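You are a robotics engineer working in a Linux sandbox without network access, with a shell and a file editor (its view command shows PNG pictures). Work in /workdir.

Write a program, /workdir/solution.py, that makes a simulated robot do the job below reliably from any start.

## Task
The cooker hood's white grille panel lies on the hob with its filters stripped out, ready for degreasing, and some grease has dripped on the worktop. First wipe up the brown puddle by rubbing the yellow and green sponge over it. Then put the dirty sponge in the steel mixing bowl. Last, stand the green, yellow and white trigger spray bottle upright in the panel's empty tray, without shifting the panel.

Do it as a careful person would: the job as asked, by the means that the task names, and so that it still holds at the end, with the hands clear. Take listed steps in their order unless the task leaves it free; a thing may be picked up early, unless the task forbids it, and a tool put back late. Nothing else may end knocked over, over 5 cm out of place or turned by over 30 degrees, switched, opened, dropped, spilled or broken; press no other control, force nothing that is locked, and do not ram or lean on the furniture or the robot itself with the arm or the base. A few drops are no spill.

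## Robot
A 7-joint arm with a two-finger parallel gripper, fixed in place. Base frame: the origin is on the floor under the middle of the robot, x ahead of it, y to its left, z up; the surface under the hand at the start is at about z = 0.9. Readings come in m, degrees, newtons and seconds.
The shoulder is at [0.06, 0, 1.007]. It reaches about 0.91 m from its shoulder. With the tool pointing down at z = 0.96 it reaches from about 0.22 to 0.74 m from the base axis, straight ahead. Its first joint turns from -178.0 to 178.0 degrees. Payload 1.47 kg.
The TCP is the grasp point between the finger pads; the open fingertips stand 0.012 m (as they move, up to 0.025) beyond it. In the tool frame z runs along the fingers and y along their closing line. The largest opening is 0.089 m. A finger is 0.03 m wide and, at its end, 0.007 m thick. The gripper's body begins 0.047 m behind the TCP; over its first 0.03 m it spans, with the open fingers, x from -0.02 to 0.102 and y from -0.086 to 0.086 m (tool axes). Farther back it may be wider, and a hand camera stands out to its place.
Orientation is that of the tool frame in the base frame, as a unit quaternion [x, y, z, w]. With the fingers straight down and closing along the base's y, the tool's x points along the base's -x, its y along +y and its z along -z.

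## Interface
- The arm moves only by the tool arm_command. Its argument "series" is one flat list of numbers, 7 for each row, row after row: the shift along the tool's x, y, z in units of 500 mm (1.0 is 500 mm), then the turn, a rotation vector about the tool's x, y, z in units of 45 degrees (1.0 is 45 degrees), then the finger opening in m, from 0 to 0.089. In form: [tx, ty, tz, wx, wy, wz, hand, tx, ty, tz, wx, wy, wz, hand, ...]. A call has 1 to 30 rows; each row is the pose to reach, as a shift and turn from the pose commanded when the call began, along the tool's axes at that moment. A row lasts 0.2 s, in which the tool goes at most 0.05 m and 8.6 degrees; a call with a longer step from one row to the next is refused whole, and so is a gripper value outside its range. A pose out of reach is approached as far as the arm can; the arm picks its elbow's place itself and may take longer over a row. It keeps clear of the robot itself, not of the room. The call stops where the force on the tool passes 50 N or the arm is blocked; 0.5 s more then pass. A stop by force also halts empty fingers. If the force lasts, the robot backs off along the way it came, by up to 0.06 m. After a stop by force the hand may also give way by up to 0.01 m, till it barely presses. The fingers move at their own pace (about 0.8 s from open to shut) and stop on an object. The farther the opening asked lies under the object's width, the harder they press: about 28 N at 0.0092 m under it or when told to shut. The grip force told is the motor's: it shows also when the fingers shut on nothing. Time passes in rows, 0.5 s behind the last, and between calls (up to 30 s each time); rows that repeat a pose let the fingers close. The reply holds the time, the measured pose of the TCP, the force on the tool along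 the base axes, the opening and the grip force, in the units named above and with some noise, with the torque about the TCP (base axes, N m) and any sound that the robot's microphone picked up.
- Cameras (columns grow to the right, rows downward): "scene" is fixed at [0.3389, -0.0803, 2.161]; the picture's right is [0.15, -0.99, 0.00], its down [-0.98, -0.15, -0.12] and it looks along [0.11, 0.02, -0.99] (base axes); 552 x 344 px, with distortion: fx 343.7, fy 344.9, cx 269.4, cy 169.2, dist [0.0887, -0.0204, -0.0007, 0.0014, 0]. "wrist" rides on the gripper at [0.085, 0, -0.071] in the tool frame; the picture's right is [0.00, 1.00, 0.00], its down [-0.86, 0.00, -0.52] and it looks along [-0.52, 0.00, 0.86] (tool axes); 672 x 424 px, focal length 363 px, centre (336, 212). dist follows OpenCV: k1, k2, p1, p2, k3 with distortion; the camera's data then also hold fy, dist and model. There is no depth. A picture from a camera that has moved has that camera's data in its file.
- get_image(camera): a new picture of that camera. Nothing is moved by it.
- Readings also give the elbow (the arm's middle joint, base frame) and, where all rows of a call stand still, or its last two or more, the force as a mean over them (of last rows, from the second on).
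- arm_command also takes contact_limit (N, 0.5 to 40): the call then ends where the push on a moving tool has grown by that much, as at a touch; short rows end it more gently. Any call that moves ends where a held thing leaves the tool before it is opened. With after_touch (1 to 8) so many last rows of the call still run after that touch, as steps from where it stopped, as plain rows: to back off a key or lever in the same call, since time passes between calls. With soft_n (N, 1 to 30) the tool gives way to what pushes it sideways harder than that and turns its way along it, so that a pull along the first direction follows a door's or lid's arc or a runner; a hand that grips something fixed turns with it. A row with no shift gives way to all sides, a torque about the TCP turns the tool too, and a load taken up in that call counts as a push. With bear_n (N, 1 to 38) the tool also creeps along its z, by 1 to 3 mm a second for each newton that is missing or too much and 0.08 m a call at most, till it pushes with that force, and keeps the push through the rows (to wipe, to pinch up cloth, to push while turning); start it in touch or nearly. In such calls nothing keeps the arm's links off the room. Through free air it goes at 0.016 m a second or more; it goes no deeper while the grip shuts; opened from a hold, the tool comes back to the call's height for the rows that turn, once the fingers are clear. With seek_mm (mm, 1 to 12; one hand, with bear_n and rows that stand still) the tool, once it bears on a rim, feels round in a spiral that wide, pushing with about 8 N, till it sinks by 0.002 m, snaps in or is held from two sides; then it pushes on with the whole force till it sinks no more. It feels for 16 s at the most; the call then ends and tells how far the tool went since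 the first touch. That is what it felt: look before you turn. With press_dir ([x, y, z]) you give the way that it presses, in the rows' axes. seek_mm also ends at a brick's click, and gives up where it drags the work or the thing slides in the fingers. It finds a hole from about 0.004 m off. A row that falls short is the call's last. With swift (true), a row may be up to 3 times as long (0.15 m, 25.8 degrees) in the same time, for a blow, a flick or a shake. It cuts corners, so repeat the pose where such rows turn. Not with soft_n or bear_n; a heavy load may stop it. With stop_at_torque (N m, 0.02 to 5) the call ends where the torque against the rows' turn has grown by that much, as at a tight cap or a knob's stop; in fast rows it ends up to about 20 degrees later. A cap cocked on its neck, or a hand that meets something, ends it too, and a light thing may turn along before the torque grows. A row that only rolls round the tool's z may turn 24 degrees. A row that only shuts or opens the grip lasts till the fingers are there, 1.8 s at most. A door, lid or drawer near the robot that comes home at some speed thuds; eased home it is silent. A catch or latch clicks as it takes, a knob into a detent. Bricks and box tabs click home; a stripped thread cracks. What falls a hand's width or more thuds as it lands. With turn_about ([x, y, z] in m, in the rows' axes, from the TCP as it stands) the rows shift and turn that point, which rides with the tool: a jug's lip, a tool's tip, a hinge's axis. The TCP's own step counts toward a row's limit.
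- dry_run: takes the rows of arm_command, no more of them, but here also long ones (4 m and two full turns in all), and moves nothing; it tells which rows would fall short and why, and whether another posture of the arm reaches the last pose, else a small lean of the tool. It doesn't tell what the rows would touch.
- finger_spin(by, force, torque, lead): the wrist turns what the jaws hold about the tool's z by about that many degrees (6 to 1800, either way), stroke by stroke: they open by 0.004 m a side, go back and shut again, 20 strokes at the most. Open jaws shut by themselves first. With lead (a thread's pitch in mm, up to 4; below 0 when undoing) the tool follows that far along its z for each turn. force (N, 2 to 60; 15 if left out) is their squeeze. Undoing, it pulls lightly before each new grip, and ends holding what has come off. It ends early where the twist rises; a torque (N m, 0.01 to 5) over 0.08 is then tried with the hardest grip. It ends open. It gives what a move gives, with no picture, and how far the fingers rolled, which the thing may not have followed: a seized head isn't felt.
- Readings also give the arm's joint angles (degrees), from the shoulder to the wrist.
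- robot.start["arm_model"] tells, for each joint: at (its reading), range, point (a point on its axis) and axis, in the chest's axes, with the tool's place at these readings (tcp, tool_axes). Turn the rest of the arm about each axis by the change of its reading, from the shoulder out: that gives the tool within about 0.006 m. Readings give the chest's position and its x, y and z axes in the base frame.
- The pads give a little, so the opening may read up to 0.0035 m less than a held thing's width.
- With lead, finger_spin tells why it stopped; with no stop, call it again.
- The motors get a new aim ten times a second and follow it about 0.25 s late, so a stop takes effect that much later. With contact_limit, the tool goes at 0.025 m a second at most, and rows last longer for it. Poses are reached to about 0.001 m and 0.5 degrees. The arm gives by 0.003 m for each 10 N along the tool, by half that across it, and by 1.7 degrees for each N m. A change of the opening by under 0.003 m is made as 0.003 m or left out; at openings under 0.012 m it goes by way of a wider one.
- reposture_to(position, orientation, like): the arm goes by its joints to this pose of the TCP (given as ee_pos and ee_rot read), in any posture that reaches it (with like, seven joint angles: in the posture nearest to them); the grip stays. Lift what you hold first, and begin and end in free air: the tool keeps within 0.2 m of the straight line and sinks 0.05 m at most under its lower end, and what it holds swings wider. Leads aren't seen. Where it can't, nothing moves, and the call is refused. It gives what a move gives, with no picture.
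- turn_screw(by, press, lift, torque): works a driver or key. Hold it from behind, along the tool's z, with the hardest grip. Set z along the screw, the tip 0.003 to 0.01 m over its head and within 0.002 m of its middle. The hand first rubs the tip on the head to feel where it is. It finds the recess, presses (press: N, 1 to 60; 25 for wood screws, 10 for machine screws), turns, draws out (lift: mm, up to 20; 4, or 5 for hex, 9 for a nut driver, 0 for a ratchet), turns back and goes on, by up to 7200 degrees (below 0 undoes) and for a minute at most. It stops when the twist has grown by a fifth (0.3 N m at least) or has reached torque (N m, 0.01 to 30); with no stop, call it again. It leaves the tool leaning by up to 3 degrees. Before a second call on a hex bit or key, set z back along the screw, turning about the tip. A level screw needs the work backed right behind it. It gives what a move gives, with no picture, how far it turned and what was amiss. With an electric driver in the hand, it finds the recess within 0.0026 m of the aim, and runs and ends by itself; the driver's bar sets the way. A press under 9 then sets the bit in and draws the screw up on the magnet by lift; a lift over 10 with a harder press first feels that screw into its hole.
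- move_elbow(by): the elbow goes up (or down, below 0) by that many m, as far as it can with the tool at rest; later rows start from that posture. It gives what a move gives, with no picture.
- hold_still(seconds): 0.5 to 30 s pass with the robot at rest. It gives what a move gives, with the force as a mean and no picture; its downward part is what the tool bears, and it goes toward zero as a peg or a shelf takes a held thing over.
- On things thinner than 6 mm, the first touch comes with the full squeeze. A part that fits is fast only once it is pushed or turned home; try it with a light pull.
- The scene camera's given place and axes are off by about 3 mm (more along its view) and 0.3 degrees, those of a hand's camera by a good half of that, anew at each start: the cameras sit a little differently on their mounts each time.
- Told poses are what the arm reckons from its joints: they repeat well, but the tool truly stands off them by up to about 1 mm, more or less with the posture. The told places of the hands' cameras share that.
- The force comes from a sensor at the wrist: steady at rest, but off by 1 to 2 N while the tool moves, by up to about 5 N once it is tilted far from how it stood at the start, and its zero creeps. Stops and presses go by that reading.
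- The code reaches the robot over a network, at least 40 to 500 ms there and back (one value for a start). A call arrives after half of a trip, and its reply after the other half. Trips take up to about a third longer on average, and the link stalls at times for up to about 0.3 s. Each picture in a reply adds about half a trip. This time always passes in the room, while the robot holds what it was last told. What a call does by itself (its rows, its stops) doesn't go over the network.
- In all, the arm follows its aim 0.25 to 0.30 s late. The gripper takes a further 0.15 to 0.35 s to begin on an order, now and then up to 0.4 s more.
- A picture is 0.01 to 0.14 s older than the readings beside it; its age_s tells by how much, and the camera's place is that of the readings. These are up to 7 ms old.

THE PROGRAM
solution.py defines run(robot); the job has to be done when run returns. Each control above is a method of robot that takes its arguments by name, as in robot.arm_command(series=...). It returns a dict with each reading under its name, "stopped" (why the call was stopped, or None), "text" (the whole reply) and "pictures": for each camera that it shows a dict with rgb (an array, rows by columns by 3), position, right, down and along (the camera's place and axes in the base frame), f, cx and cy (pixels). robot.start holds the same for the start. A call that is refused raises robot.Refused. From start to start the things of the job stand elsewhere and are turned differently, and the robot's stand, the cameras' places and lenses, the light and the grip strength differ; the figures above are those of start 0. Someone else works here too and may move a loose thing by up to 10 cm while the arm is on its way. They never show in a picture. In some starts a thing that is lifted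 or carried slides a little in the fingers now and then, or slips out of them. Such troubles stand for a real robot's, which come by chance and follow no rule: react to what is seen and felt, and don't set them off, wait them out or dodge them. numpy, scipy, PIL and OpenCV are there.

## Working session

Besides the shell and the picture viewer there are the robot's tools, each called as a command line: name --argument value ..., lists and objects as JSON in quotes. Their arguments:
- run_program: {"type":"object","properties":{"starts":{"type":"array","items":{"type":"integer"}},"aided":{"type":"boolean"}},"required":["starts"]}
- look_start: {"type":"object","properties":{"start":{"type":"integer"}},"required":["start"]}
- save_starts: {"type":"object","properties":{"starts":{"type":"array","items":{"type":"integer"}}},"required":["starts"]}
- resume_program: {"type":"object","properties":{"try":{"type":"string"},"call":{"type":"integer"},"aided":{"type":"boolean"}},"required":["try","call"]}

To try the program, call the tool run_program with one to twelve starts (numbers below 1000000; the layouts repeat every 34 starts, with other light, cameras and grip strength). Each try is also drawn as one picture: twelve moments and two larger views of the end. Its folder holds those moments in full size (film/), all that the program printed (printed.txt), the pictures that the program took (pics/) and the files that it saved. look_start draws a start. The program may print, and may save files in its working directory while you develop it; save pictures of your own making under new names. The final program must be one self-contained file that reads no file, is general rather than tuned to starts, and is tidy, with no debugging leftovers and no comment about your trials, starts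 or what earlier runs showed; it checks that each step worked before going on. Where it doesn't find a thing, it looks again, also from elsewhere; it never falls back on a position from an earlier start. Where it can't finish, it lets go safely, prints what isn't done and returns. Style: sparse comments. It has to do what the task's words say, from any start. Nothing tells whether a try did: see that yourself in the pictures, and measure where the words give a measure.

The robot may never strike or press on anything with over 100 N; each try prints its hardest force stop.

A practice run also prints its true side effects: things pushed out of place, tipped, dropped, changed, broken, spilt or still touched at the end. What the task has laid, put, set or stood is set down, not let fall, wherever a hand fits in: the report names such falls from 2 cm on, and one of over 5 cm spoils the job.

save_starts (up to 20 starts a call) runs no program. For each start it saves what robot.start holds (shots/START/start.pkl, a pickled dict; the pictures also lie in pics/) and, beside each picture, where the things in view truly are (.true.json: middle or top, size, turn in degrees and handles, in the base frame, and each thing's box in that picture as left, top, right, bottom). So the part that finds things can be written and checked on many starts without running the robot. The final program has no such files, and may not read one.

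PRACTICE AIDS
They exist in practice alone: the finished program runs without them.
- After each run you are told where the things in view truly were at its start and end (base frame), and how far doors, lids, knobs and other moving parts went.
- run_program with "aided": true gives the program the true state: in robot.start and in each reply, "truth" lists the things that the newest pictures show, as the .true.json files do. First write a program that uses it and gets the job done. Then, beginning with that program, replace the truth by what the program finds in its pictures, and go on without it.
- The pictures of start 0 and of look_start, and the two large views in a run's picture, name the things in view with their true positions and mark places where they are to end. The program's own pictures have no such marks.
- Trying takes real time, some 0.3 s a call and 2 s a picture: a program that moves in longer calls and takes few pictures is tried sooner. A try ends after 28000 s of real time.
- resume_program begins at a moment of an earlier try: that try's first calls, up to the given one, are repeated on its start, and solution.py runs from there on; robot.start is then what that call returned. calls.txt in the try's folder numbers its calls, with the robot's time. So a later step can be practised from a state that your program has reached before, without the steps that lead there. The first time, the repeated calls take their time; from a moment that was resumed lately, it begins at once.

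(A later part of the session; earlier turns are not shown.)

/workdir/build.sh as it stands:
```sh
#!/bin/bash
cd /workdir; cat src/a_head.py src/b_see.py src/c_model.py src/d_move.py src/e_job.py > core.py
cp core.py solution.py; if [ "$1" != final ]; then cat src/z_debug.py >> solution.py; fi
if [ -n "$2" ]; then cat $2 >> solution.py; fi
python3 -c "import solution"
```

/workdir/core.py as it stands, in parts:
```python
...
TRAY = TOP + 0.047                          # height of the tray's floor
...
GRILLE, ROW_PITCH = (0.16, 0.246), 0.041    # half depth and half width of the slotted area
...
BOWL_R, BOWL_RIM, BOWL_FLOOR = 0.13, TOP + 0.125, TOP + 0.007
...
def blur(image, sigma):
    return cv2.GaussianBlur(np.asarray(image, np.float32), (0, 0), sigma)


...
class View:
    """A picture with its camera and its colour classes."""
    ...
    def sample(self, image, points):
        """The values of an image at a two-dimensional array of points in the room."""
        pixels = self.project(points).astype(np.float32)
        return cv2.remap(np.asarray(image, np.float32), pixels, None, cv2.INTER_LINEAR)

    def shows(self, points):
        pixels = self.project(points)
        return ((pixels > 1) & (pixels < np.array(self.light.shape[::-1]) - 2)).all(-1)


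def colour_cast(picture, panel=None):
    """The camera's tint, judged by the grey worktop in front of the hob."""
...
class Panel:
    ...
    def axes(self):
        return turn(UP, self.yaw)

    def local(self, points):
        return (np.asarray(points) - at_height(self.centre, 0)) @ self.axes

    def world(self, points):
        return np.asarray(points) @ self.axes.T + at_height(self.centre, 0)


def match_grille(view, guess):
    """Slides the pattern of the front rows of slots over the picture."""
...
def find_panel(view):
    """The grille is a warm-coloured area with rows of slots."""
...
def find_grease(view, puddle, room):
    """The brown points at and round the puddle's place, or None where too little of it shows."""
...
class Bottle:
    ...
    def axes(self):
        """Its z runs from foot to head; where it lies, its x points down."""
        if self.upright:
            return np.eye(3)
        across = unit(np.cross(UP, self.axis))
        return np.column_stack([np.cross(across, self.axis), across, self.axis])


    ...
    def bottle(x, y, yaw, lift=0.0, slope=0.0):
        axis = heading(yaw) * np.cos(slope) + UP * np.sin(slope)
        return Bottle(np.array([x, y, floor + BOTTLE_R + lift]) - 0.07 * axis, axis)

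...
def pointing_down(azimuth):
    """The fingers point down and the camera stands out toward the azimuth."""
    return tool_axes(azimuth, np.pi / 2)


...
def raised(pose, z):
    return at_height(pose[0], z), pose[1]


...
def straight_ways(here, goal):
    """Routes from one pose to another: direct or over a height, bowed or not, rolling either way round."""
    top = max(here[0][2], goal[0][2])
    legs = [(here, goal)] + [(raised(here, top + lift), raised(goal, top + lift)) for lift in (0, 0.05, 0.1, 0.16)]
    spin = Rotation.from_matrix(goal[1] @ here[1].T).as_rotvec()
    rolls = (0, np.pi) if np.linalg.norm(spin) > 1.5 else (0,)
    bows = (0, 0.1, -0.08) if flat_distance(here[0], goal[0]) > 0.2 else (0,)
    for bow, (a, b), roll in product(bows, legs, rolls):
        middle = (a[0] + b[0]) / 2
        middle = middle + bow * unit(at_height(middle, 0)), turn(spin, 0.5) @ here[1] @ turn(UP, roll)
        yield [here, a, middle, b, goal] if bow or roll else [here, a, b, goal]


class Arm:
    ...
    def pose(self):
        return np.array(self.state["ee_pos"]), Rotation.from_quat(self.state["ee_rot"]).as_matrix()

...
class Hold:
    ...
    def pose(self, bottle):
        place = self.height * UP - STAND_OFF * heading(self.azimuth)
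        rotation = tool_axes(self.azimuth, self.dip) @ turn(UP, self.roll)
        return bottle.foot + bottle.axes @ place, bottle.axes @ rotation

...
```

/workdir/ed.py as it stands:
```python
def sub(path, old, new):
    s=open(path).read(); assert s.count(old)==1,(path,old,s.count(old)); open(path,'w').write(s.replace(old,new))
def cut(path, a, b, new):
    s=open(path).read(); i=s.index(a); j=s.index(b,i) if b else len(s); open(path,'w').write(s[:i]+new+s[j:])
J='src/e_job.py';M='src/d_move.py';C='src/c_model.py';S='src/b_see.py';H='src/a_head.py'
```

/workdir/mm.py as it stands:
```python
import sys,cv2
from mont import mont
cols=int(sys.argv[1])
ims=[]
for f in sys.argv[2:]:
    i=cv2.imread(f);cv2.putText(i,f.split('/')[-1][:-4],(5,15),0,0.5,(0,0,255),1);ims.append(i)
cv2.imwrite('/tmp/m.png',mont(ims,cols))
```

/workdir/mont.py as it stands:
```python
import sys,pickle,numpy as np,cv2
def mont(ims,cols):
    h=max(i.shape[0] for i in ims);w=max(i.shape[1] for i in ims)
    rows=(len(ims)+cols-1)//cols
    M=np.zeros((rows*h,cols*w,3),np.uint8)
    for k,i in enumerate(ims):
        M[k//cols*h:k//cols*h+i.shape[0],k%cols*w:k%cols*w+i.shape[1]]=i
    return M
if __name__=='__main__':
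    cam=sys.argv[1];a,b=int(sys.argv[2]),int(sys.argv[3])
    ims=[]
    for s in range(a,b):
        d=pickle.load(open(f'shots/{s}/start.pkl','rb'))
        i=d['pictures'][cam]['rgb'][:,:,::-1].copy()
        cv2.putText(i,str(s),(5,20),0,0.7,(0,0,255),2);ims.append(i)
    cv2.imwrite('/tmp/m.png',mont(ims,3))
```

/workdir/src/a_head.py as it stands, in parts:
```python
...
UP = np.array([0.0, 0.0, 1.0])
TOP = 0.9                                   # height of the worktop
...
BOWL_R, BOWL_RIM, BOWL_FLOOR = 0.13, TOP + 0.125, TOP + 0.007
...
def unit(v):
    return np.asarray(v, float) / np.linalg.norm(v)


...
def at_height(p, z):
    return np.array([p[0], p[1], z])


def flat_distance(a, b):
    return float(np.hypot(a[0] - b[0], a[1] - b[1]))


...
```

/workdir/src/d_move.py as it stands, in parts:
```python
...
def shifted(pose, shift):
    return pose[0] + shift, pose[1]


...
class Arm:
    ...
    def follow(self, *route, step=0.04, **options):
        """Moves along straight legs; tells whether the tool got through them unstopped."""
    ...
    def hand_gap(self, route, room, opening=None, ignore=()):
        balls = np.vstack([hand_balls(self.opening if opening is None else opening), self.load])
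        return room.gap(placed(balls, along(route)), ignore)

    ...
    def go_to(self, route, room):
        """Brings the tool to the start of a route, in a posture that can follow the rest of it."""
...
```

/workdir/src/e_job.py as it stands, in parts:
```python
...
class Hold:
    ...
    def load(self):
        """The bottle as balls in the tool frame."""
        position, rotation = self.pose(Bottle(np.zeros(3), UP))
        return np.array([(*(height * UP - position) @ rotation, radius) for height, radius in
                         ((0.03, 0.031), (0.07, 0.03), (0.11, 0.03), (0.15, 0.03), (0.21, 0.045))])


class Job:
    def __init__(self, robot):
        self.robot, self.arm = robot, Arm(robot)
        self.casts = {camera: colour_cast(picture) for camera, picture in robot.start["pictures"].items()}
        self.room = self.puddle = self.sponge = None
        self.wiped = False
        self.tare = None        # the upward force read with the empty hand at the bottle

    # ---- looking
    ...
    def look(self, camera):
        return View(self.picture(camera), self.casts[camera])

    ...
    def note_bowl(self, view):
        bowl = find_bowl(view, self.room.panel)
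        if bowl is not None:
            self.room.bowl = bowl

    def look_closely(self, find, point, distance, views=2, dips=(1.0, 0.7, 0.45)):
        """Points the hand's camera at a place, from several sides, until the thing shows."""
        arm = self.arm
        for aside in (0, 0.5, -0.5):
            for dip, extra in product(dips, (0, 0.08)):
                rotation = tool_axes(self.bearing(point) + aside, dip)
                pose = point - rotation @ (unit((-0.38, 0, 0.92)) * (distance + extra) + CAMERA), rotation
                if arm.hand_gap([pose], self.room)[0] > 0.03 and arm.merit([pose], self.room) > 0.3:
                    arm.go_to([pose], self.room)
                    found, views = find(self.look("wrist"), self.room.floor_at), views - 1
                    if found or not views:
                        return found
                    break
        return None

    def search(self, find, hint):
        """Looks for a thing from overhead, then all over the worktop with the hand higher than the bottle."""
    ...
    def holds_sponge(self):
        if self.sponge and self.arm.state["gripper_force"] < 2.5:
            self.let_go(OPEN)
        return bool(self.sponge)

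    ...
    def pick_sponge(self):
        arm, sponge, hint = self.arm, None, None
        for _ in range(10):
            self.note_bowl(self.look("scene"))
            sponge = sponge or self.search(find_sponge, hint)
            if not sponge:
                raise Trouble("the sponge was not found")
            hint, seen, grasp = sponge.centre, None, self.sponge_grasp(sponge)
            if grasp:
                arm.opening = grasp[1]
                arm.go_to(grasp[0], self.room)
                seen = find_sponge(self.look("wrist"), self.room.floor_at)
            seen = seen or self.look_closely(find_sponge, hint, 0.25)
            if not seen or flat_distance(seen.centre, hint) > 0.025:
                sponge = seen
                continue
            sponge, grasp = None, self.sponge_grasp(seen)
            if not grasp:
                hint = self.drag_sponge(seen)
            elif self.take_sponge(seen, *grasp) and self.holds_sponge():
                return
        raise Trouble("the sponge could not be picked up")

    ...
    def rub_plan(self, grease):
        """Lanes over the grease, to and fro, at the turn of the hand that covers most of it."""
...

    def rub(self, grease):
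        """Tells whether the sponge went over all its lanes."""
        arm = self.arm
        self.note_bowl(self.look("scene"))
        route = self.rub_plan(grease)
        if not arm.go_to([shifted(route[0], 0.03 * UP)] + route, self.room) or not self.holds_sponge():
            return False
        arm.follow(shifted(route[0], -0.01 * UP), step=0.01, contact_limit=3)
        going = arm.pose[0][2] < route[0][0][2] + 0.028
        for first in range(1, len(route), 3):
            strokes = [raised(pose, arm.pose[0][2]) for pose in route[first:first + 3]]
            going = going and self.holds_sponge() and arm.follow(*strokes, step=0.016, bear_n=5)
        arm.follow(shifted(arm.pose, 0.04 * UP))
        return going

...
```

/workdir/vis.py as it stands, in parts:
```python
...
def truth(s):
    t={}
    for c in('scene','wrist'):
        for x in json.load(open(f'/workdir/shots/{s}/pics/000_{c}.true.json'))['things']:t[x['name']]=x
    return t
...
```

View /tmp/m.png

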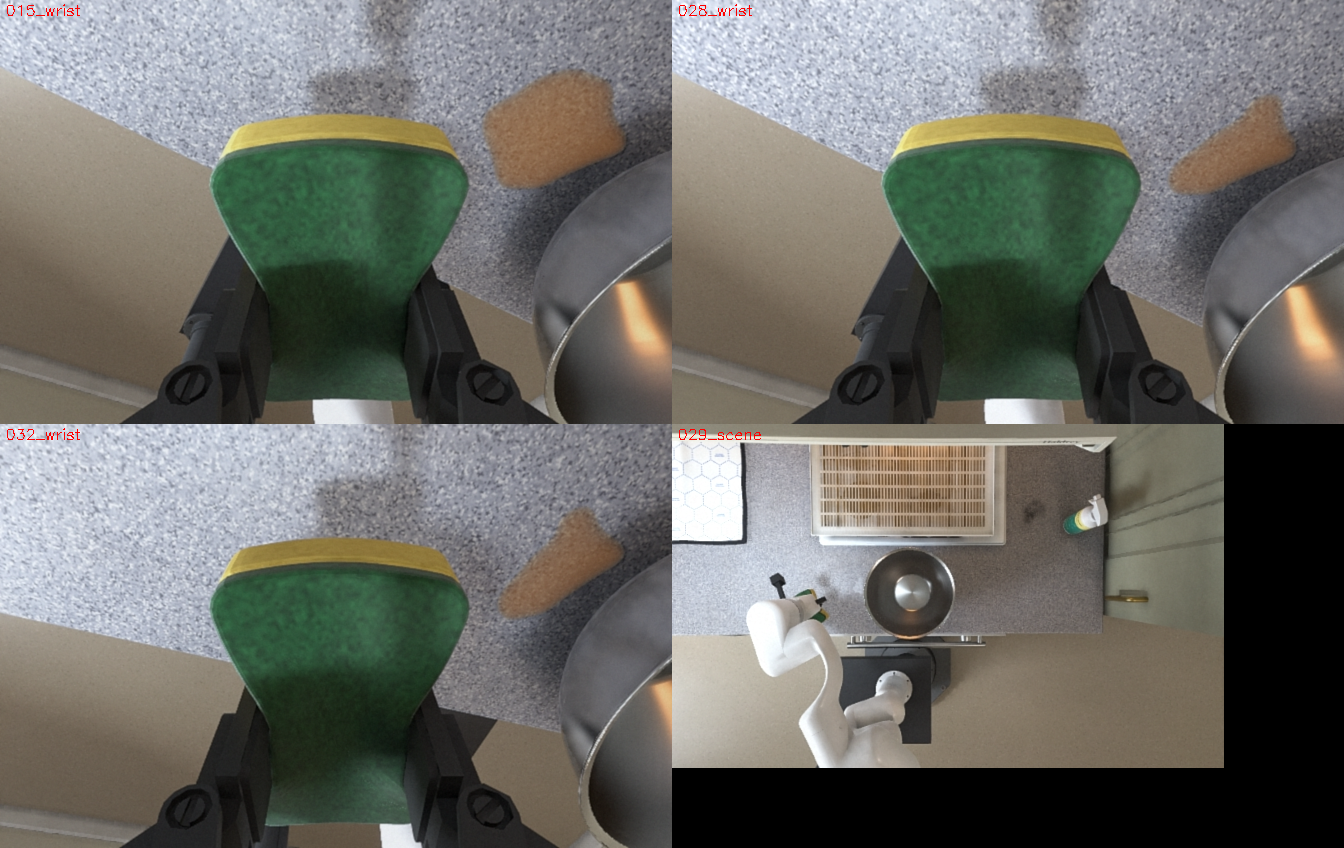

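```bash
cd /workdir && python3 - <<'E'
from ed import *
sub(J,'''        self.wiped = False
''','''        self.wiped = False
        self.bowl_place = None  # where the bowl stood before it was pushed aside
''')
sub(J,'''                    return None
                grease = find_grease(''','''                    return None
                self.note_bowl(self.look("scene"))
                grease = find_grease(''')
sub(J,'''    def rub(self, grease):
        """Tells whether the sponge went over all its lanes."""
        arm = self.arm
        self.note_bowl(self.look("scene"))
        route = self.rub_plan(grease)
''','''    def push_bowl(self, goal):
        """Slides the bowl to a place with the end of the held sponge; tells whether it got there."""
        arm, room = self.arm, self.room
        for _ in range(4):
            way = goal - room.bowl
            if np.linalg.norm(way) < 0.012 or not self.holds_sponge():
                break
            back = -unit(way)
            touch = at_height(room.bowl + back * (0.12 + self.sponge.size[0] / 2), TOP + 0.08)
            rotation = pointing_down(np.arctan2(back[1], back[0]))
            start, end = (touch + 0.025 * back, rotation), (touch + way, rotation)
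            route = [shifted(start, 0.09 * UP), start, end]
            if (arm.hand_gap(route, room, ignore=("bowl", "inside")).min() < 0.01
                    or room.bottle and flat_distance(goal, room.bottle.foot) < BOWL_R + 0.045):
                break
            if arm.go_to(route, room) and arm.follow(start, contact_limit=3):
                arm.follow(end, contact_limit=8)
            arm.follow(shifted(arm.pose, 0.025 * back), shifted(arm.pose, 0.025 * back + 0.09 * UP), step=0.02)
            self.note_bowl(self.look("scene"))
        return flat_distance(goal, room.bowl) < 0.025

    def uncover(self, grease):
        """Where the bowl overhangs the grease, it is pushed along the worktop."""
        bowl, sideways = self.room.bowl, self.room.panel.axes[:, 1]
        away = sideways * np.sign((bowl - grease.mean(0)) @ sideways)
        places = bowl + np.arange(0, 0.15, 0.005)[:, None] * away
        gaps = np.linalg.norm(grease[:, None, :2] - places[:, :2], axis=2).min(0) - BOWL_R
        if gaps[0] < 0.016:
            self.bowl_place = bowl if self.bowl_place is None else self.bowl_place
            self.push_bowl(places[np.argmax(gaps > 0.04)])

    def rub(self, grease):
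        """Tells whether the sponge went over all its lanes."""
        arm = self.arm
        self.uncover(grease)
        if not self.holds_sponge():
            return False
        route = self.rub_plan(grease)
''')
sub(J,'''            self.note_bowl(self.look("scene"))
            aimed, (above, low)''','''            self.note_bowl(self.look("scene"))
            if self.bowl_place is not None:
                place, self.bowl_place = self.bowl_place, None
                if not self.push_bowl(place):
                    print("Not done: pushing the bowl back to its place.")
                continue
            aimed, (above, low)''')
E
./build.sh; sed -n 1,50p runs/021_start1002/log.txt | sed 's/arm_c //; s/ M\[[^]]*\]//' | cut -c1-130 | grep 'grease\|rub'
```

```text
      find_grease -> 1711 pts
14 t21.6 c0.0 rub n5 {'contact_limit': 3} p[0.542,0.187,0.938] F[0.3,-0.1,1.5] w0.0417 g8.5 q[50,12,-32,109,7,61,-44] stopped in r
15 t24.8 c0.0 rub n12 {'bear_n': 5} p[0.531,0.203,0.935] F[1.0,-1.7,3.9] w0.042 g9.0 q[51,11,-29,110,6,60,-40]  
16 t28.4 c0.0 rub n14 {'bear_n': 5} p[0.513,0.215,0.934] F[1.9,-1.3,4.7] w0.042 g9.0 q[51,9,-27,113,5,59,-38]  
17 t32.0 c0.0 rub n14 {'bear_n': 5} p[0.496,0.225,0.934] F[1.9,-1.3,4.4] w0.042 g8.8 q[51,6,-24,116,3,58,-35]  
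18 t36.0 c0.0 rub n16 {'bear_n': 5} p[0.478,0.235,0.934] F[2.0,-1.1,4.5] w0.042 g9.2 q[50,4,-21,118,2,58,-32]  
19 t39.9 c0.0 rub n16 {'bear_n': 5} p[0.478,0.235,0.933] F[-0.7,-2.1,4.7] w0.042 g9.7 q[48,4,-20,118,2,58,-32]  
20 t41.1 c0.0 rub n2  p[0.478,0.236,0.971] F[0.3,0.0,-0.5] w0.0417 g7.5 q[48,2,-19,114,1,64,-31]  
      find_grease -> 0 pts
```

run_program --starts '[1004]'

```text
start 1004: the program ran to its end; ended at 97 s after 53 calls; force stops 0; side effects: none; picture: runs/022_start1004/film.png
truly, at the start (base frame, m): sponge middle [0.319, 0.229, 0.916]; steel mixing bowl middle [0.401, -0.155, 0.962], turned 3.0 degrees; degreaser spray bottle middle [0.615, -0.571, 1.019], turned -158.0 degrees; grille panel tray top [0.76, -0.05, 0.947], turned -90.0 degrees; front left knob middle [0.615, -0.312, 0.92], turned to 0.0 degrees (shut 0.0, open 170.0); oven temperature dial middle [0.247, -0.248, 0.806], turned to 0.0 degrees (shut 0.0, open 260.0)
truly, at the end (base frame, m): sponge middle [0.388, -0.157, 0.924]; steel mixing bowl middle [0.401, -0.155, 0.962], turned 3.0 degrees; degreaser spray bottle middle [0.766, -0.045, 1.067], turned -135.0 degrees; grille panel tray top [0.76, -0.05, 0.947], turned -90.0 degrees; spray trigger middle [0.783, -0.028, 1.153], turned to -0.0 degrees (shut 0.0, open 20.0); large burner cap middle [0.685, 0.085, 0.924], turned -90.0 degrees; small burner cap middle [0.685, -0.128, 0.924], turned -90.0 degrees; hood grille panel middle [0.782, -0.05, 0.998], turned -90.0 degrees; left pan support middle [0.8, 0.084, 0.925], turned -90.0 degrees; right pan support middle [0.798, -0.133, 0.925], turned -90.0 degrees; medium burner cap middle [0.91, 0.085, 0.924], turned -90.0 degrees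; front right knob middle [0.693, -0.312, 0.92], turned to 0.0 degrees (shut 0.0, open 170.0); back left knob middle [0.771, -0.312, 0.92], turned to 0.0 degrees (shut 0.0, open 170.0); right slide bolt middle [0.989, 0.194, 1.038], slid to 0.0 (shut 0.0, open 0.012)
truly, parts that move: front left knob turns from 0 (shut) to 170 (open) degrees: 0 at the start, 0 to 0 on the way, 0 at the end; oven temperature dial turns from 0 (shut) to 260 (open) degrees: 0 at the start, 0 to 0 on the way, 0 at the end; oven mode dial turns from 0 (shut) to 270 (open) degrees: 0 at the start, 0 to 0 on the way, 0 at the end; oven door turns from 0 (shut) to 88 (open) degrees: -0 at the start, -0 to -0 on the way, -0 at the end; kitchen door turns from 0 (shut) to 90 (open) degrees: 90 at the start, 90 to 90 on the way, 90 at the end; spray trigger turns from 0 (shut) to 20 (open) degrees: -0 at the start, -0 to -0 on the way, -0 at the end; front right knob turns from 0 (shut) to 170 (open) degrees: 0 at the start, 0 to 0 on the way, 0 at the end; back left knob turns from 0 (shut) to 170 (open) degrees: 0 at the start, 0 to 0 on the way, 0 at the end
```

```bash
cd /workdir && for r in 021 022; do sed -n 1,24p runs/${r}_start1004/log.txt | sed 's/arm_c //' | cut -c1-150 | grep -v ' img '; head -5 runs/${r}_start1004/calls.txt | cut -c1-200; done; ls runs/021_start1004/film; cmp runs/021_start1004/pics/000_scene.png runs/022_start1004/pics/000_scene.png
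```

```text
      find_panel -> Panel(centre=([ 0.757, -0.049,  0.947]), yaw=(-0.00039801010400414283))
      find_bowl -> [ 0.397 -0.154  0.9  ]
      find_bowl -> [ 0.399 -0.154  0.9  ]
      find_wall -> -0.6280000000000002
      find_bottle -> Bottle(foot=([ 0.605, -0.574,  0.9  ]), axis=([0., 0., 1.]), fit=(0.7935180542651502))
      find_puddle -> 542 pts
      find_puddle -> None
      find_bowl -> [ 0.397 -0.154  0.9  ]
      find_sponge -> Sponge(centre=([0.314, 0.234, 0.915]), yaw=(1.5701711957904751), size=([0.09 , 0.06 , 0.031]), fit=(0.9242201969931835))
3 t7.3 c0.2 go_to n29  p[0.317,0.152,1.038] F[0.1,0.1,-0.1] M[-0.01,0.01,0.0] w0.086 g0.0 q[23,-36,5,137,3,79,-23]  
4 t9.1 c0.0 go_to n6  p[0.314,0.234,1.006] F[0.0,0.0,-0.2] M[0.0,0.0,-0.01] w0.086 g0.1 q[35,-26,7,135,3,71,-50]  
      find_sponge -> Sponge(centre=([0.319, 0.225, 0.915]), yaw=(1.559929785040212), size=([0.09 , 0.06 , 0.031]), fit=(0.9015615240099287))
6 t10.4 c0.2 go_to n2  p[0.32,0.225,1.008] F[0.0,0.0,-0.1] M[0.0,0.0,0.0] w0.086 g0.0 q[34,-26,6,135,3,71,-51]  
7 t11.6 c0.0 take_sponge n3  p[0.318,0.225,0.961] F[0.1,0.0,-0.1] M[0.01,0.01,0.01] w0.086 g0.1 q[34,-25,6,142,3,63,-51]  
8 t13.3 c0.0 take_sponge n1 {'contact_limit': 4} p[0.32,0.225,0.932] F[0.0,-0.1,-0.2] M[0.01,0.0,0.0] w0.086 g0.1 q[34,-22,6,145,3,58,-51]  
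9 t15.2 c0.0 grip n1  p[0.321,0.225,0.935] F[-0.5,0.0,4.3] M[0.02,0.03,0.01] w0.0407 g9.2 q[34,-22,6,144,3,58,-51]  
10 t16.7 c0.0 take_sponge n2  p[0.318,0.225,0.959] F[0.0,-0.1,-0.3] M[0.01,0.0,0.0] w0.0407 g6.9 q[34,-25,6,142,3,62,-51]  
11 t19.1 c0.1 go_to n9  p[0.35,0.191,1.09] F[-0.1,0.0,-0.5] M[0.01,-0.01,0.0] w0.0407 g7.3 q[20,-26,10,121,4,84,-1]  
      find_grease -> 1759 pts
1 0.5 s get_image
2 0.7 s get_image
3 7.3 s arm_command
4 9.1 s arm_command
5 9.2 s get_image
      find_panel -> Panel(centre=([ 0.757, -0.049,  0.947]), yaw=(-0.00039801010400414283))
      find_bowl -> [ 0.397 -0.154  0.9  ]
      find_bowl -> [ 0.399 -0.154  0.9  ]
      find_wall -> -0.6280000000000002
      find_bottle -> Bottle(foot=([ 0.605, -0.574,  0.9  ]), axis=([0., 0., 1.]), fit=(0.7935180542651502))
      find_puddle -> 542 pts
      find_puddle -> None
      find_bowl -> [ 0.397 -0.154  0.9  ]
      find_sponge -> Sponge(centre=([0.314, 0.234, 0.915]), yaw=(1.5701711957904751), size=([0.09 , 0.06 , 0.031]), fit=(0.9242201969931835))
3 t7.3 c0.2 go_to n29  p[0.316,0.153,1.037] F[0.1,0.0,-0.1] M[0.0,0.01,0.01] w0.086 g0.0 q[24,-36,6,137,3,79,-23]  
4 t9.1 c0.0 go_to n6  p[0.314,0.233,1.007] F[0.0,0.0,-0.2] M[0.01,0.0,-0.01] w0.086 g0.1 q[35,-26,6,135,3,71,-50]  
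      find_sponge -> Sponge(centre=([0.32 , 0.225, 0.915]), yaw=(1.5812954506130326), size=([0.09 , 0.06 , 0.031]), fit=(0.906383334689769))
6 t10.4 c0.2 go_to n2  p[0.32,0.224,1.007] F[0.0,0.0,-0.1] M[0.01,0.0,0.02] w0.086 g0.0 q[34,-26,5,135,2,71,-52]  
7 t11.6 c0.0 take_sponge n3  p[0.32,0.224,0.962] F[0.1,0.0,-0.1] M[0.0,0.01,0.0] w0.086 g0.1 q[34,-24,6,141,3,63,-52]  
8 t13.4 c0.0 take_sponge n1 {'contact_limit': 4} p[0.321,0.225,0.932] F[0.0,-0.1,-0.1] M[0.01,-0.01,0.01] w0.086 g0.1 q[34,-22,6,145,3,57,-52]  
9 t15.2 c0.0 grip n1  p[0.321,0.225,0.934] F[-0.1,-0.6,4.3] M[0.02,0.02,0.01] w0.041 g9.3 q[34,-23,6,145,3,58,-52]  
10 t16.7 c0.0 take_sponge n2  p[0.32,0.224,0.959] F[0.0,-0.1,-0.3] M[0.02,0.0,0.0] w0.041 g7.8 q[34,-24,6,141,3,63,-52]  
11 t19.1 c0.1 go_to n9  p[0.35,0.192,1.091] F[-0.1,0.0,-0.6] M[0.01,-0.01,0.0] w0.041 g7.3 q[20,-26,10,121,4,84,-1]  
      find_bowl -> [ 0.398 -0.154  0.9  ]
1 0.5 s get_image
2 0.7 s get_image
3 7.3 s arm_command
4 9.1 s arm_command
5 9.2 s get_image
00_0s.png
01_1s.png
02_13s.png
03_19s.png
04_31s.png
05_40s.png
06_44s.png
07_54s.png
08_61s.png
09_73s.png
10_90s.png
11_94s.png
```

```bash
cd /workdir && cat > t_resume.py <<'E'


_whole = _run
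def _resumed(robot):
    import pickle
    print(sorted(robot.start))
    robot.start = pickle.load(open('/workdir/shots/1004/start.pkl', 'rb'))
    now = robot.hold_still(seconds=0.5)
    init = Job.__init__
    def patched(self, r):
        init(self, r); self.arm.state = now
    Job.__init__ = patched
    _whole(robot)
_run = _resumed
E
./build.sh dbg t_resume.py; sed -n 1,16p runs/021_start1004/calls.txt | tr '\n' ';'
```

```text
1 0.5 s get_image;2 0.7 s get_image;3 7.3 s arm_command;4 9.1 s arm_command;5 9.2 s get_image;6 10.4 s arm_command;7 11.6 s arm_command;8 13.3 s arm_command;9 15.2 s arm_command;10 16.7 s arm_command;11 19.1 s arm_command;12 19.2 s get_image;13 19.3 s get_image;14 22.0 s arm_command;15 24.0 s arm_command;16 25.8 s arm_command;
```

save_starts --starts '[1004]'

```text
shots/1004: start.pkl, pics/000_scene.true.json, pics/000_wrist.true.json
```

resume_program --try "021_start1004" --call 7

```text
start 1004: the program ran to its end; ended at 157 s after 76 calls; force stops 0; side effects: none; picture: runs/024_start1004/film.png
truly, at the start (base frame, m): sponge middle [0.319, 0.229, 0.916]; steel mixing bowl middle [0.401, -0.155, 0.962], turned 3.0 degrees; degreaser spray bottle middle [0.615, -0.571, 1.019], turned -158.0 degrees; grille panel tray top [0.76, -0.05, 0.947], turned -90.0 degrees; front left knob middle [0.615, -0.312, 0.92], turned to 0.0 degrees (shut 0.0, open 170.0); oven temperature dial middle [0.247, -0.248, 0.806], turned to 0.0 degrees (shut 0.0, open 260.0)
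truly, at the end (base frame, m): sponge middle [0.398, -0.073, 0.924]; steel mixing bowl middle [0.403, -0.084, 0.962], turned 1.0 degrees; degreaser spray bottle middle [0.766, -0.046, 1.067], turned -134.0 degrees; grille panel tray top [0.76, -0.05, 0.947], turned -90.0 degrees; spray trigger middle [0.783, -0.028, 1.153], turned to -0.0 degrees (shut 0.0, open 20.0); large burner cap middle [0.685, 0.085, 0.924], turned -90.0 degrees; small burner cap middle [0.685, -0.128, 0.924], turned -90.0 degrees; hood grille panel middle [0.782, -0.05, 0.998], turned -90.0 degrees; left pan support middle [0.8, 0.084, 0.925], turned -90.0 degrees; right pan support middle [0.798, -0.133, 0.925], turned -90.0 degrees; medium burner cap middle [0.91, 0.085, 0.924], turned -90.0 degrees; front right knob middle [0.693, -0.312, 0.92], turned to 0.0 degrees (shut 0.0, open 170.0); back left knob middle [0.771, -0.312, 0.92], turned to 0.0 degrees (shut 0.0, open 170.0); right slide bolt middle [0.989, 0.194, 1.038], slid to 0.0 (shut 0.0, open 0.012); back right knob middle [0.849, -0.312, 0.92], turned to 0.0 degrees (shut 0.0, open 170.0)
truly, parts that move: front left knob turns from 0 (shut) to 170 (open) degrees: 0 at the start, 0 to 0 on the way, 0 at the end; oven temperature dial turns from 0 (shut) to 260 (open) degrees: 0 at the start, 0 to 0 on the way, 0 at the end; oven mode dial turns from 0 (shut) to 270 (open) degrees: 0 at the start, 0 to 0 on the way, 0 at the end; top drawer unit drawer slides from 0 (shut) to 475 (open) mm: 0 at the start, 0 to 0 on the way, 0 at the end; oven door turns from 0 (shut) to 88 (open) degrees: -0 at the start, -0 to -0 on the way, -0 at the end; kitchen door turns from 0 (shut) to 90 (open) degrees: 90 at the start, 90 to 90 on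 the way, 90 at the end; spray trigger turns from 0 (shut) to 20 (open) degrees: -0 at the start, -0 to -0 on the way, -0 at the end; front right knob turns from 0 (shut) to 170 (open) degrees: 0 at the start, 0 to 0 on the way, 0 at the end
['arm_model', 'chest axes', 'chest position', 'contact_force', 'ee_pos', 'ee_rot', 'elbow', 'gripper_force', 'gripper_width', 'joint angles', "joints allow a turn about the tool's z of", 'moment', 'pictures', 'stopped', 'text', 'time_s']
```

```bash
cd /workdir && sed 's/arm_c //; s/ M\[[^]]*\]//; s/ q\[[^]]*\]//' runs/024_start1004/log.txt | cut -c1-150 | grep -v ' img ' | sed -n '8,62p'
```

```text
      find_puddle -> None
      find_bowl -> [ 0.396 -0.072  0.9  ]
      find_sponge -> None
4 t16.3 c0.1 go_to n11  p[0.245,0.126,1.215] F[-1.4,0.2,0.2] w0.0889 g0.0  
      find_sponge -> Sponge(centre=([0.32 , 0.231, 0.915]), yaw=(1.583710839407638), size=([0.09 , 0.06 , 0.031]), fit=(0.9832665564498546))
6 t19.4 c0.2 go_to n11  p[0.321,0.231,1.007] F[-0.1,-0.1,-0.2] w0.086 g0.1  
      find_sponge -> Sponge(centre=([0.32 , 0.225, 0.915]), yaw=(1.5541101933344503), size=([0.09 , 0.06 , 0.031]), fit=(0.9098882270983973))
8 t20.7 c0.2 go_to n2  p[0.32,0.226,1.007] F[0.0,0.0,-0.4] w0.086 g0.1  
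9 t21.9 c0.0 take_sponge n3  p[0.32,0.225,0.962] F[0.1,-0.1,-0.1] w0.086 g0.0  
10 t23.6 c0.0 take_sponge n1 {'contact_limit': 4} p[0.32,0.225,0.932] F[0.1,-0.1,-0.1] w0.086 g0.0  
11 t25.2 c0.0 grip n1  p[0.321,0.225,0.935] F[-0.3,-0.8,4.0] w0.0418 g8.8  
12 t26.9 c0.0 take_sponge n2  p[0.32,0.225,0.96] F[0.0,-0.1,-0.4] w0.0421 g7.3  
13 t29.4 c0.1 go_to n9  p[0.35,0.192,1.09] F[0.1,-0.2,-0.5] w0.041 g7.6  
      find_bowl -> [ 0.396 -0.072  0.9  ]
      find_grease -> 1756 pts
16 t32.1 c0.1 go_to n9  p[0.395,0.118,1.07] F[-0.1,0.1,-0.3] w0.041 g8.0  
17 t36.2 c0.0 push_bowl n3 {'contact_limit': 3} p[0.396,0.118,0.98] F[0.1,0.0,-0.4] w0.041 g7.8  
18 t41.8 c0.0 push_bowl n4 {'contact_limit': 8} p[0.396,-0.008,0.979] F[-0.1,0.9,-0.5] w0.041 g7.6  
19 t44.0 c0.0 push_bowl n8  p[0.396,0.017,1.07] F[0.0,-0.2,-0.4] w0.0407 g7.2  
      find_bowl -> [ 0.397 -0.16   0.9  ]
21 t45.1 c0.1 go_to n2  p[0.406,0.03,1.07] F[-0.1,-0.2,-0.4] w0.0407 g7.2  
22 t49.3 c0.0 push_bowl n3 {'contact_limit': 3} p[0.406,0.03,0.98] F[0.1,-0.1,-0.4] w0.0407 g8.0  
23 t51.4 c0.0 push_bowl n1 {'contact_limit': 8} p[0.404,-0.007,0.98] F[0.2,0.9,-0.8] w0.0407 g7.5  
24 t53.6 c0.0 push_bowl n8  p[0.405,0.018,1.07] F[0.0,-0.1,-0.6] w0.0407 g7.3  
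      find_bowl -> [ 0.397 -0.16   0.9  ]
26 t54.8 c0.1 go_to n2  p[0.408,0.03,1.069] F[0.0,-0.2,-0.5] w0.0407 g6.9  
27 t59.0 c0.0 push_bowl n3 {'contact_limit': 3} p[0.408,0.029,0.98] F[0.0,0.0,-0.3] w0.0407 g7.6  
28 t61.0 c0.0 push_bowl n1 {'contact_limit': 8} p[0.406,-0.007,0.981] F[-0.1,0.9,-0.7] w0.0407 g8.0  
29 t63.1 c0.0 push_bowl n8  p[0.406,0.018,1.071] F[0.1,-0.1,-0.4] w0.0407 g7.5  
      find_bowl -> [ 0.397 -0.161  0.9  ]
31 t66.3 c1.1 go_to n6  p[0.482,0.113,0.964] F[0.0,-0.1,-0.5] w0.041 g7.0  
32 t68.3 c0.0 rub n4 {'contact_limit': 3} p[0.483,0.112,0.938] F[-0.1,-0.2,0.9] w0.041 g8.2 stopped in row 4: the force on the tool changed by as much
33 t72.1 c0.0 rub n16 {'bear_n': 5} p[0.464,0.116,0.934] F[2.1,-0.7,4.2] w0.0418 g9.1  
34 t75.9 c0.0 rub n16 {'bear_n': 5} p[0.444,0.123,0.933] F[2.2,-1.2,4.8] w0.0418 g9.5  
35 t79.7 c0.0 rub n16 {'bear_n': 5} p[0.424,0.128,0.933] F[2.1,-1.0,4.5] w0.0418 g8.5  
36 t83.5 c0.0 rub n16 {'bear_n': 5} p[0.405,0.133,0.933] F[2.3,-0.9,4.7] w0.0418 g9.1  
37 t86.9 c0.0 rub n14 {'bear_n': 5} p[0.404,0.132,0.932] F[-0.7,-2.9,5.4] w0.0418 g9.0  
38 t87.8 c0.0 rub n2  p[0.403,0.133,0.97] F[0.1,-0.2,-0.8] w0.041 g7.3  
39 t89.9 c0.1 go_to n7  p[0.355,0.194,1.09] F[-0.1,-0.1,-0.7] w0.041 g7.9  
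      find_bowl -> [ 0.397 -0.16   0.9  ]
      find_grease -> 0 pts
      find_bowl -> [ 0.397 -0.16   0.9  ]
43 t94.3 c0.1 go_to n17  p[0.396,-0.351,1.069] F[0.0,-0.1,-0.5] w0.041 g7.5  
44 t98.5 c0.0 push_bowl n3 {'contact_limit': 3} p[0.399,-0.35,0.98] F[0.0,-0.1,-0.5] w0.041 g7.4  
45 t103.6 c0.0 push_bowl n3 {'contact_limit': 8} p[0.397,-0.237,0.981] F[-0.1,-1.4,-1.1] w0.0407 g7.8  
46 t105.8 c0.0 push_bowl n8  p[0.398,-0.262,1.07] F[-0.1,-0.3,-0.6] w0.041 g7.8  
      find_bowl -> [ 0.401 -0.082  0.9  ]
      find_bowl -> [ 0.401 -0.082  0.9  ]
49 t108.0 c0.2 go_to n6  p[0.397,-0.064,1.086] F[-0.1,-0.3,-0.7] w0.041 g7.7  
      find_bowl -> [ 0.401 -0.083  0.9  ]
51 t114.8 c0.1 put_sponge_in_bowl n4 {'contact_limit': 2.5} p[0.396,-0.067,0.944] F[0.4,-0.9,0.8] w0.041 g8.0 stopped in row 4: the force on the tool 
52 t116.2 c0.0 grip n1  p[0.396,-0.067,0.944] F[-0.1,-0.2,-0.6] w0.0752 g0.1  
53 t118.2 c0.0 put_sponge_in_bowl n7  p[0.396,-0.065,1.175] F[0.0,-0.2,-0.6] w0.0752 g0.1  
      find_bowl -> [ 0.405 -0.087  0.9  ]
      find_bowl -> [ 0.401 -0.084  0.9  ]
```

View /workdir/runs/024_start1004/film.png

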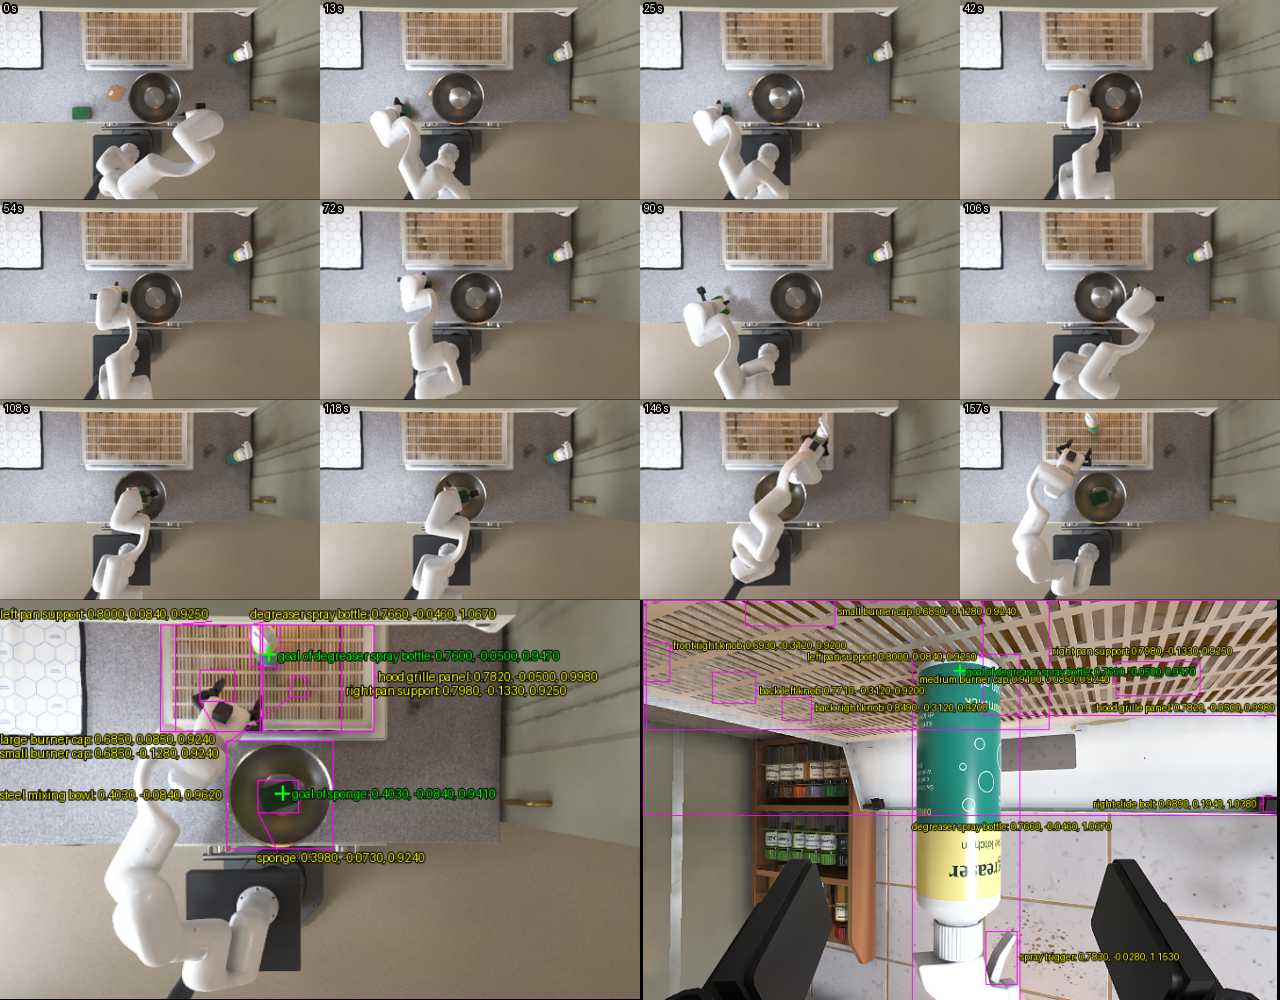

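```bash
cd /workdir && python3 - <<'E'
from ed import *
sub(J,'back * (0.12 + self.sponge.size[0] / 2)','back * (0.109 + self.sponge.size[0] / 2)')
sub(J,'(touch + 0.025 * back, rotation)','(touch + 0.036 * back, rotation)')
sub(M,'''    spin = Rotation.from_matrix(goal[1] @ here[1].T).as_rotvec()
    rolls = (0, np.pi) if np.linalg.norm(spin) > 1.5 else (0,)
    bows = (0, 0.1, -0.08) if flat_distance(here[0], goal[0]) > 0.2 else (0,)
''','''    spin = Rotation.from_matrix(goal[1] @ here[1].T).as_rotvec()
    rolls, bows = (0, np.pi) if np.linalg.norm(spin) > 1.5 else (0,), (0,)
    if flat_distance(here[0], goal[0]) > 0.2:
        legs.insert(0, [raised(pose, max(pose[0][2], BOWL_RIM + 0.06)) for pose in (here, goal)])
        bows = (0, 0.1, -0.08)
''')
E
./build.sh; cat vis.py | head -30
cat > /tmp/t.py <<'E'
import glob,json,cv2,numpy as np
from multiprocessing import Pool
from core import *
def pic(f):
    d=json.load(open(f[:-3]+'json'));d=d.get('camera',d) if isinstance(d.get('camera'),dict) else d
    d['rgb']=cv2.imread(f)[...,::-1];return d
def one(r):
    fs=sorted(glob.glob(r+'/pics/*_scene.png'));p0=pic(fs[0]);c=colour_cast(p0);P=find_panel(View(p0,c))
    if not P: return r,'first none'
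    c=colour_cast(p0,P);o=[]
    for f in fs[2:]:
        Q=find_panel(View(pic(f),c));o.append(None if not Q else round(flat_distance(Q.centre,P.centre)*1000))
    return r,o
with Pool(2) as p:
    for r in p.map(one,sorted(glob.glob('runs/019*')+glob.glob('runs/02[01]*')+glob.glob('runs/01[45]*'))):print(*r)
E
python3 - < /tmp/t.py
```

```text
import numpy as np, cv2, json, pickle
def load(png):
    c=json.load(open(png[:-4]+'.json'));c['rgb']=cv2.imread(png)[:,:,::-1].copy()
    for k in('position','right','down','along'):c[k]=np.array(c[k])
    return c
def project(c,P):
    d=np.asarray(P,float)-c['position']
    z=d@c['along'];z=np.where(z>1e-3,z,np.nan)
    x=d@c['right']/z;y=d@c['down']/z
    if 'dist' in c:
        k1,k2,p1,p2,k3=c['dist'];r=x*x+y*y;g=1+r*(k1+r*(k2+r*k3))
        x,y=x*g+2*p1*x*y+p2*(r+2*x*x),y*g+p1*(r+2*y*y)+2*p2*x*y
    return np.stack([c['cx']+c['f']*x,c['cy']+c.get('fy',c['f'])*y],-1)
def warp(c,o,ex,ey,nx,ny):
    P=np.array(o)+np.arange(nx)[None,:,None]*np.array(ex)+np.arange(ny)[:,None,None]*np.array(ey)
    uv=np.nan_to_num(project(c,P),nan=-99).astype(np.float32)
    return cv2.remap(c['rgb'],uv[...,0]-.5,uv[...,1]-.5,cv2.INTER_LINEAR)
def truth(s):
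    t={}
    for c in('scene','wrist'):
        for x in json.load(open(f'/workdir/shots/{s}/pics/000_{c}.true.json'))['things']:t[x['name']]=x
    return t
def start(s):return pickle.load(open(f'/workdir/shots/{s}/start.pkl','rb'))
runs/014_start1 [1, 1, 1, 2, 1, 1, None]
runs/014_start10 [1, 2, 2, 1, 2, 1, 1, 1, 1, 2, None]
runs/014_start3 [1, 2, 1, 1, 1, 1, 1, 1, None]
runs/014_start30 [0, 1, 2, 0, 1, 1, 1, 1, None]
runs/014_start5 [1, 2, 1, 1, 2, 1, 1, 1, None]
runs/015_start10 [1, 2, 2, 1, 2, 1, None]
runs/015_start16 [1, 1, 1, 0, 0, 0, None]
runs/015_start17 [1, 2, 2, 1, 2, 2, None]
runs/015_start18 [0, 1, 1, 0, 0, 0, None]
runs/019_start53 [1, 1, 2, 0, 0, 1, None]
runs/019_start54 [1, 0, 1, 0, 1, 1, None]
runs/019_start55 [1, 1, 1, 2, 2, 1, None]
runs/019_start57 [2, 1, 1, 2, 2, 2, 2, None]
runs/019_start58 [1, 1, 1, 1, 1, 1, None]
runs/019_start60 [1, 2, 2, 1, 1, 1, 3]
runs/020_start42 [2, 2, 2, 1, 1, 1, None]
runs/020_start57 [2, 1, 1, 3, 3, 3, None]
runs/020_start61 [1, 1, 1, 2, 1, 1, None]
runs/020_start62 [1, 2, 2, 1, 1, 1, None]
runs/020_start63 [1, 0, 0, 1, 1, 1, None]
runs/020_start65 [2, 1, 1, 1, 1, 1, 1, 1, 41]
runs/020_start66 [0, 2, 2, 0, 0, 0, 0, 0, None]
runs/020_start67 [2, 1, 1, 1, 1, 1, None]
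runs/021_start1001 [1, 1, 1, 1, 1, 1, None]
runs/021_start1002 [1, 2, 2, 1, 1, 1, None]
runs/021_start1003 [2, 2, 1, 1, 2, 2, None]
runs/021_start1004 [1, 3, 3, 42, 41, 41, 41, 41, 328]
runs/021_start1005 [2, 1, 0, 1, 2, 2, None]
runs/021_start1006 [1, 2, 1, 2, 1, 1, None]
runs/021_start1007 [1, 1, 1, 0, 0, 1, None]
runs/021_start1008 [1, 1, 1, 1, 1, 1, None]
runs/021_start1009 [2, 1, 1, 2, 1, 2, None]
runs/021_start1010 [1, 0, 0, 1, 1, 1, None]
runs/021_start1011 [1, 0, 2, 1, 1, 2, 1, 1, 2]
runs/021_start57 [2, 1, 1, 1, 1, 1, None]
```

```bash
cd /workdir && cat > /tmp/t.py <<'E'
import glob,json,cv2,numpy as np
from core import *
from vis import load
r='runs/021_start1004';fs=sorted(glob.glob(r+'/pics/*_scene.png'));p0=load(fs[0]);c=colour_cast(p0);P=find_panel(View(p0,c));c=colour_cast(p0,P)
ims=[]
for f in fs[2:9]:
    v=View(load(f),c);Q=find_panel(v)
    row = np.array([[(x, y, TRAY) for y in np.linspace(-0.24, 0.24, 97)] for x in -GRILLE[0] - np.array([0.015, 0.02, 0.025, 0.03])])
    print(f[-14:],np.round(P.local(Q.centre),3),(blur(v.sample(v.warm, P.world(row)), 2) > 0.22).mean().round(2),match_grille(v,P)[0],np.round(P.local(match_grille(v,P)[1].centre),3))
from multiprocessing import Pool
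from vis import start,truth
def one(n):
    s=start(n);p=s['pictures']['scene'];v=View(p,colour_cast(p));P=find_panel(v)
    if not P: return n,None
    t=truth(n)['grille panel tray'];t=t.get('top',t.get('centre'))
    return n,round(flat_distance(P.centre,t),3),round(float((blur(v.sample(v.warm, P.world(row)), 2) > 0.22).mean()),2)
with Pool(2) as p:R=p.map(one,range(100))
print([r for r in R if r[1] is None or r[1]>0.014 or r[2]>0.03])
E
python3 - < /tmp/t.py; python3 mm.py 2 runs/021_start1004/pics/029_scene.png runs/021_start1004/pics/033_scene.png
```

```text
/002_scene.png [-0.001 -0.     0.947] 0.0 0.83671284 [0.    0.    0.947]
/016_scene.png [-0.001 -0.003  0.947] 0.24 0.8537798 [ 0.    -0.002  0.947]
/029_scene.png [-0.001 -0.003  0.947] 0.2 0.8553731 [ 0.    -0.002  0.947]
/033_scene.png [-0.042 -0.002  0.947] 0.29 0.8521023 [ 0.    -0.002  0.947]
/035_scene.png [-0.041 -0.002  0.947] 0.18 0.85091823 [ 0.    -0.002  0.947]
/037_scene.png [-0.041 -0.002  0.947] 0.23 0.8491645 [ 0.    -0.002  0.947]
/043_scene.png [-0.041 -0.001  0.947] 0.21 0.84936655 [ 0.    -0.002  0.947]
[(23, 0.016, 0.0)]
```

View /tmp/m.png

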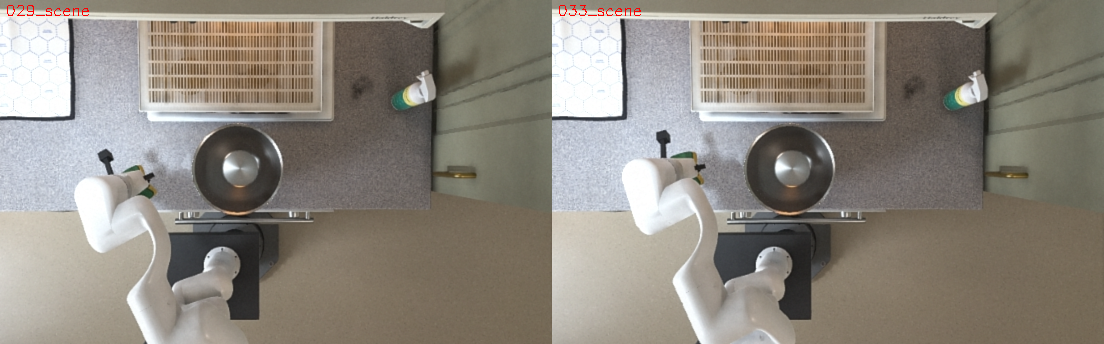

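```bash
cd /workdir && cat > /tmp/t.py <<'E'
import glob,json,cv2,numpy as np
from core import *
from vis import load,start,truth
from multiprocessing import Pool
def feats(v,P):
    out=[]
    for sh in (0,1):
        def band(x0):
            g=P.world(np.array([[(x0+sh*ROW_PITCH+x, y, TRAY) for y in np.linspace(-0.24, 0.24, 97)] for x in (0.011,0.016,0.021,0.026)]))
            return blur(v.sample(v.warm,g),2).mean(0),blur(v.sample(v.light,g),2).mean(0),v.shows(g).all(0)
        a,la,sa=band(-GRILLE[0]-ROW_PITCH);b,lb,sb=band(-GRILLE[0])
        ok=sa&sb&(b>0.2)
        out+=[np.percentile((a/np.maximum(b,0.05))[ok],75) if ok.sum()>5 else np.nan, np.median((a-b)[ok]) if ok.sum()>5 else np.nan,np.median((la-lb)[ok]) if ok.sum()>5 else np.nan,ok.mean()]
    return out
def one(n):
    p=start(n)['pictures']['scene'];v=View(p,colour_cast(p));P=find_panel(v)
    return feats(v,P)
def two(r):
    fs=sorted(glob.glob(r+'/pics/*_scene.png'));p0=load(fs[0]);c=colour_cast(p0);P=find_panel(View(p0,c))
    return [feats(View(load(f),colour_cast(load(f))),P) for f in fs[2:-1]]
with Pool(2) as p:
    A=np.array(p.map(one,range(100)));B=np.array(sum(p.map(two,sorted(glob.glob('runs/02[01]*'))),[]))
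np.set_printoptions(precision=2,suppress=True,linewidth=150)
for X in (A,B):print(np.nanpercentile(X,[0,2,10,50,90,98,100],axis=0),np.isnan(X).sum(0))
E
python3 - < /tmp/t.py
```

```text
[[-0.19 -0.28  0.18  0.33  0.65 -0.18  0.06  0.66]
 [-0.06 -0.26  0.21  0.36  0.68 -0.15  0.07  0.93]
 [ 0.19 -0.25  0.23  0.65  0.74 -0.14  0.08  0.97]
 [ 0.31 -0.22  0.27  0.93  0.78 -0.12  0.09  1.  ]
 [ 0.4  -0.2   0.31  1.    0.81 -0.11  0.12  1.  ]
 [ 0.43 -0.19  0.33  1.    0.83 -0.1   0.13  1.  ]
 [ 0.48 -0.18  0.36  1.    0.85 -0.09  0.16  1.  ]] [0 0 0 0 0 0 0 0]
[[ 0.05 -0.25  0.21  0.47  0.68 -0.17  0.07  0.94]
 [ 0.12 -0.25  0.23  0.52  0.72 -0.14  0.07  0.94]
 [ 0.22 -0.25  0.24  0.72  0.75 -0.13  0.08  0.98]
 [ 0.31 -0.22  0.27  0.95  0.79 -0.12  0.09  1.  ]
 [ 0.42 -0.21  0.32  1.    0.82 -0.1   0.11  1.  ]
 [ 0.5  -0.19  0.33  1.    0.84 -0.1   0.13  1.  ]
 [ 0.52 -0.19  0.34  1.    0.86 -0.09  0.14  1.  ]] [0 0 0 0 0 0 0 0]
```

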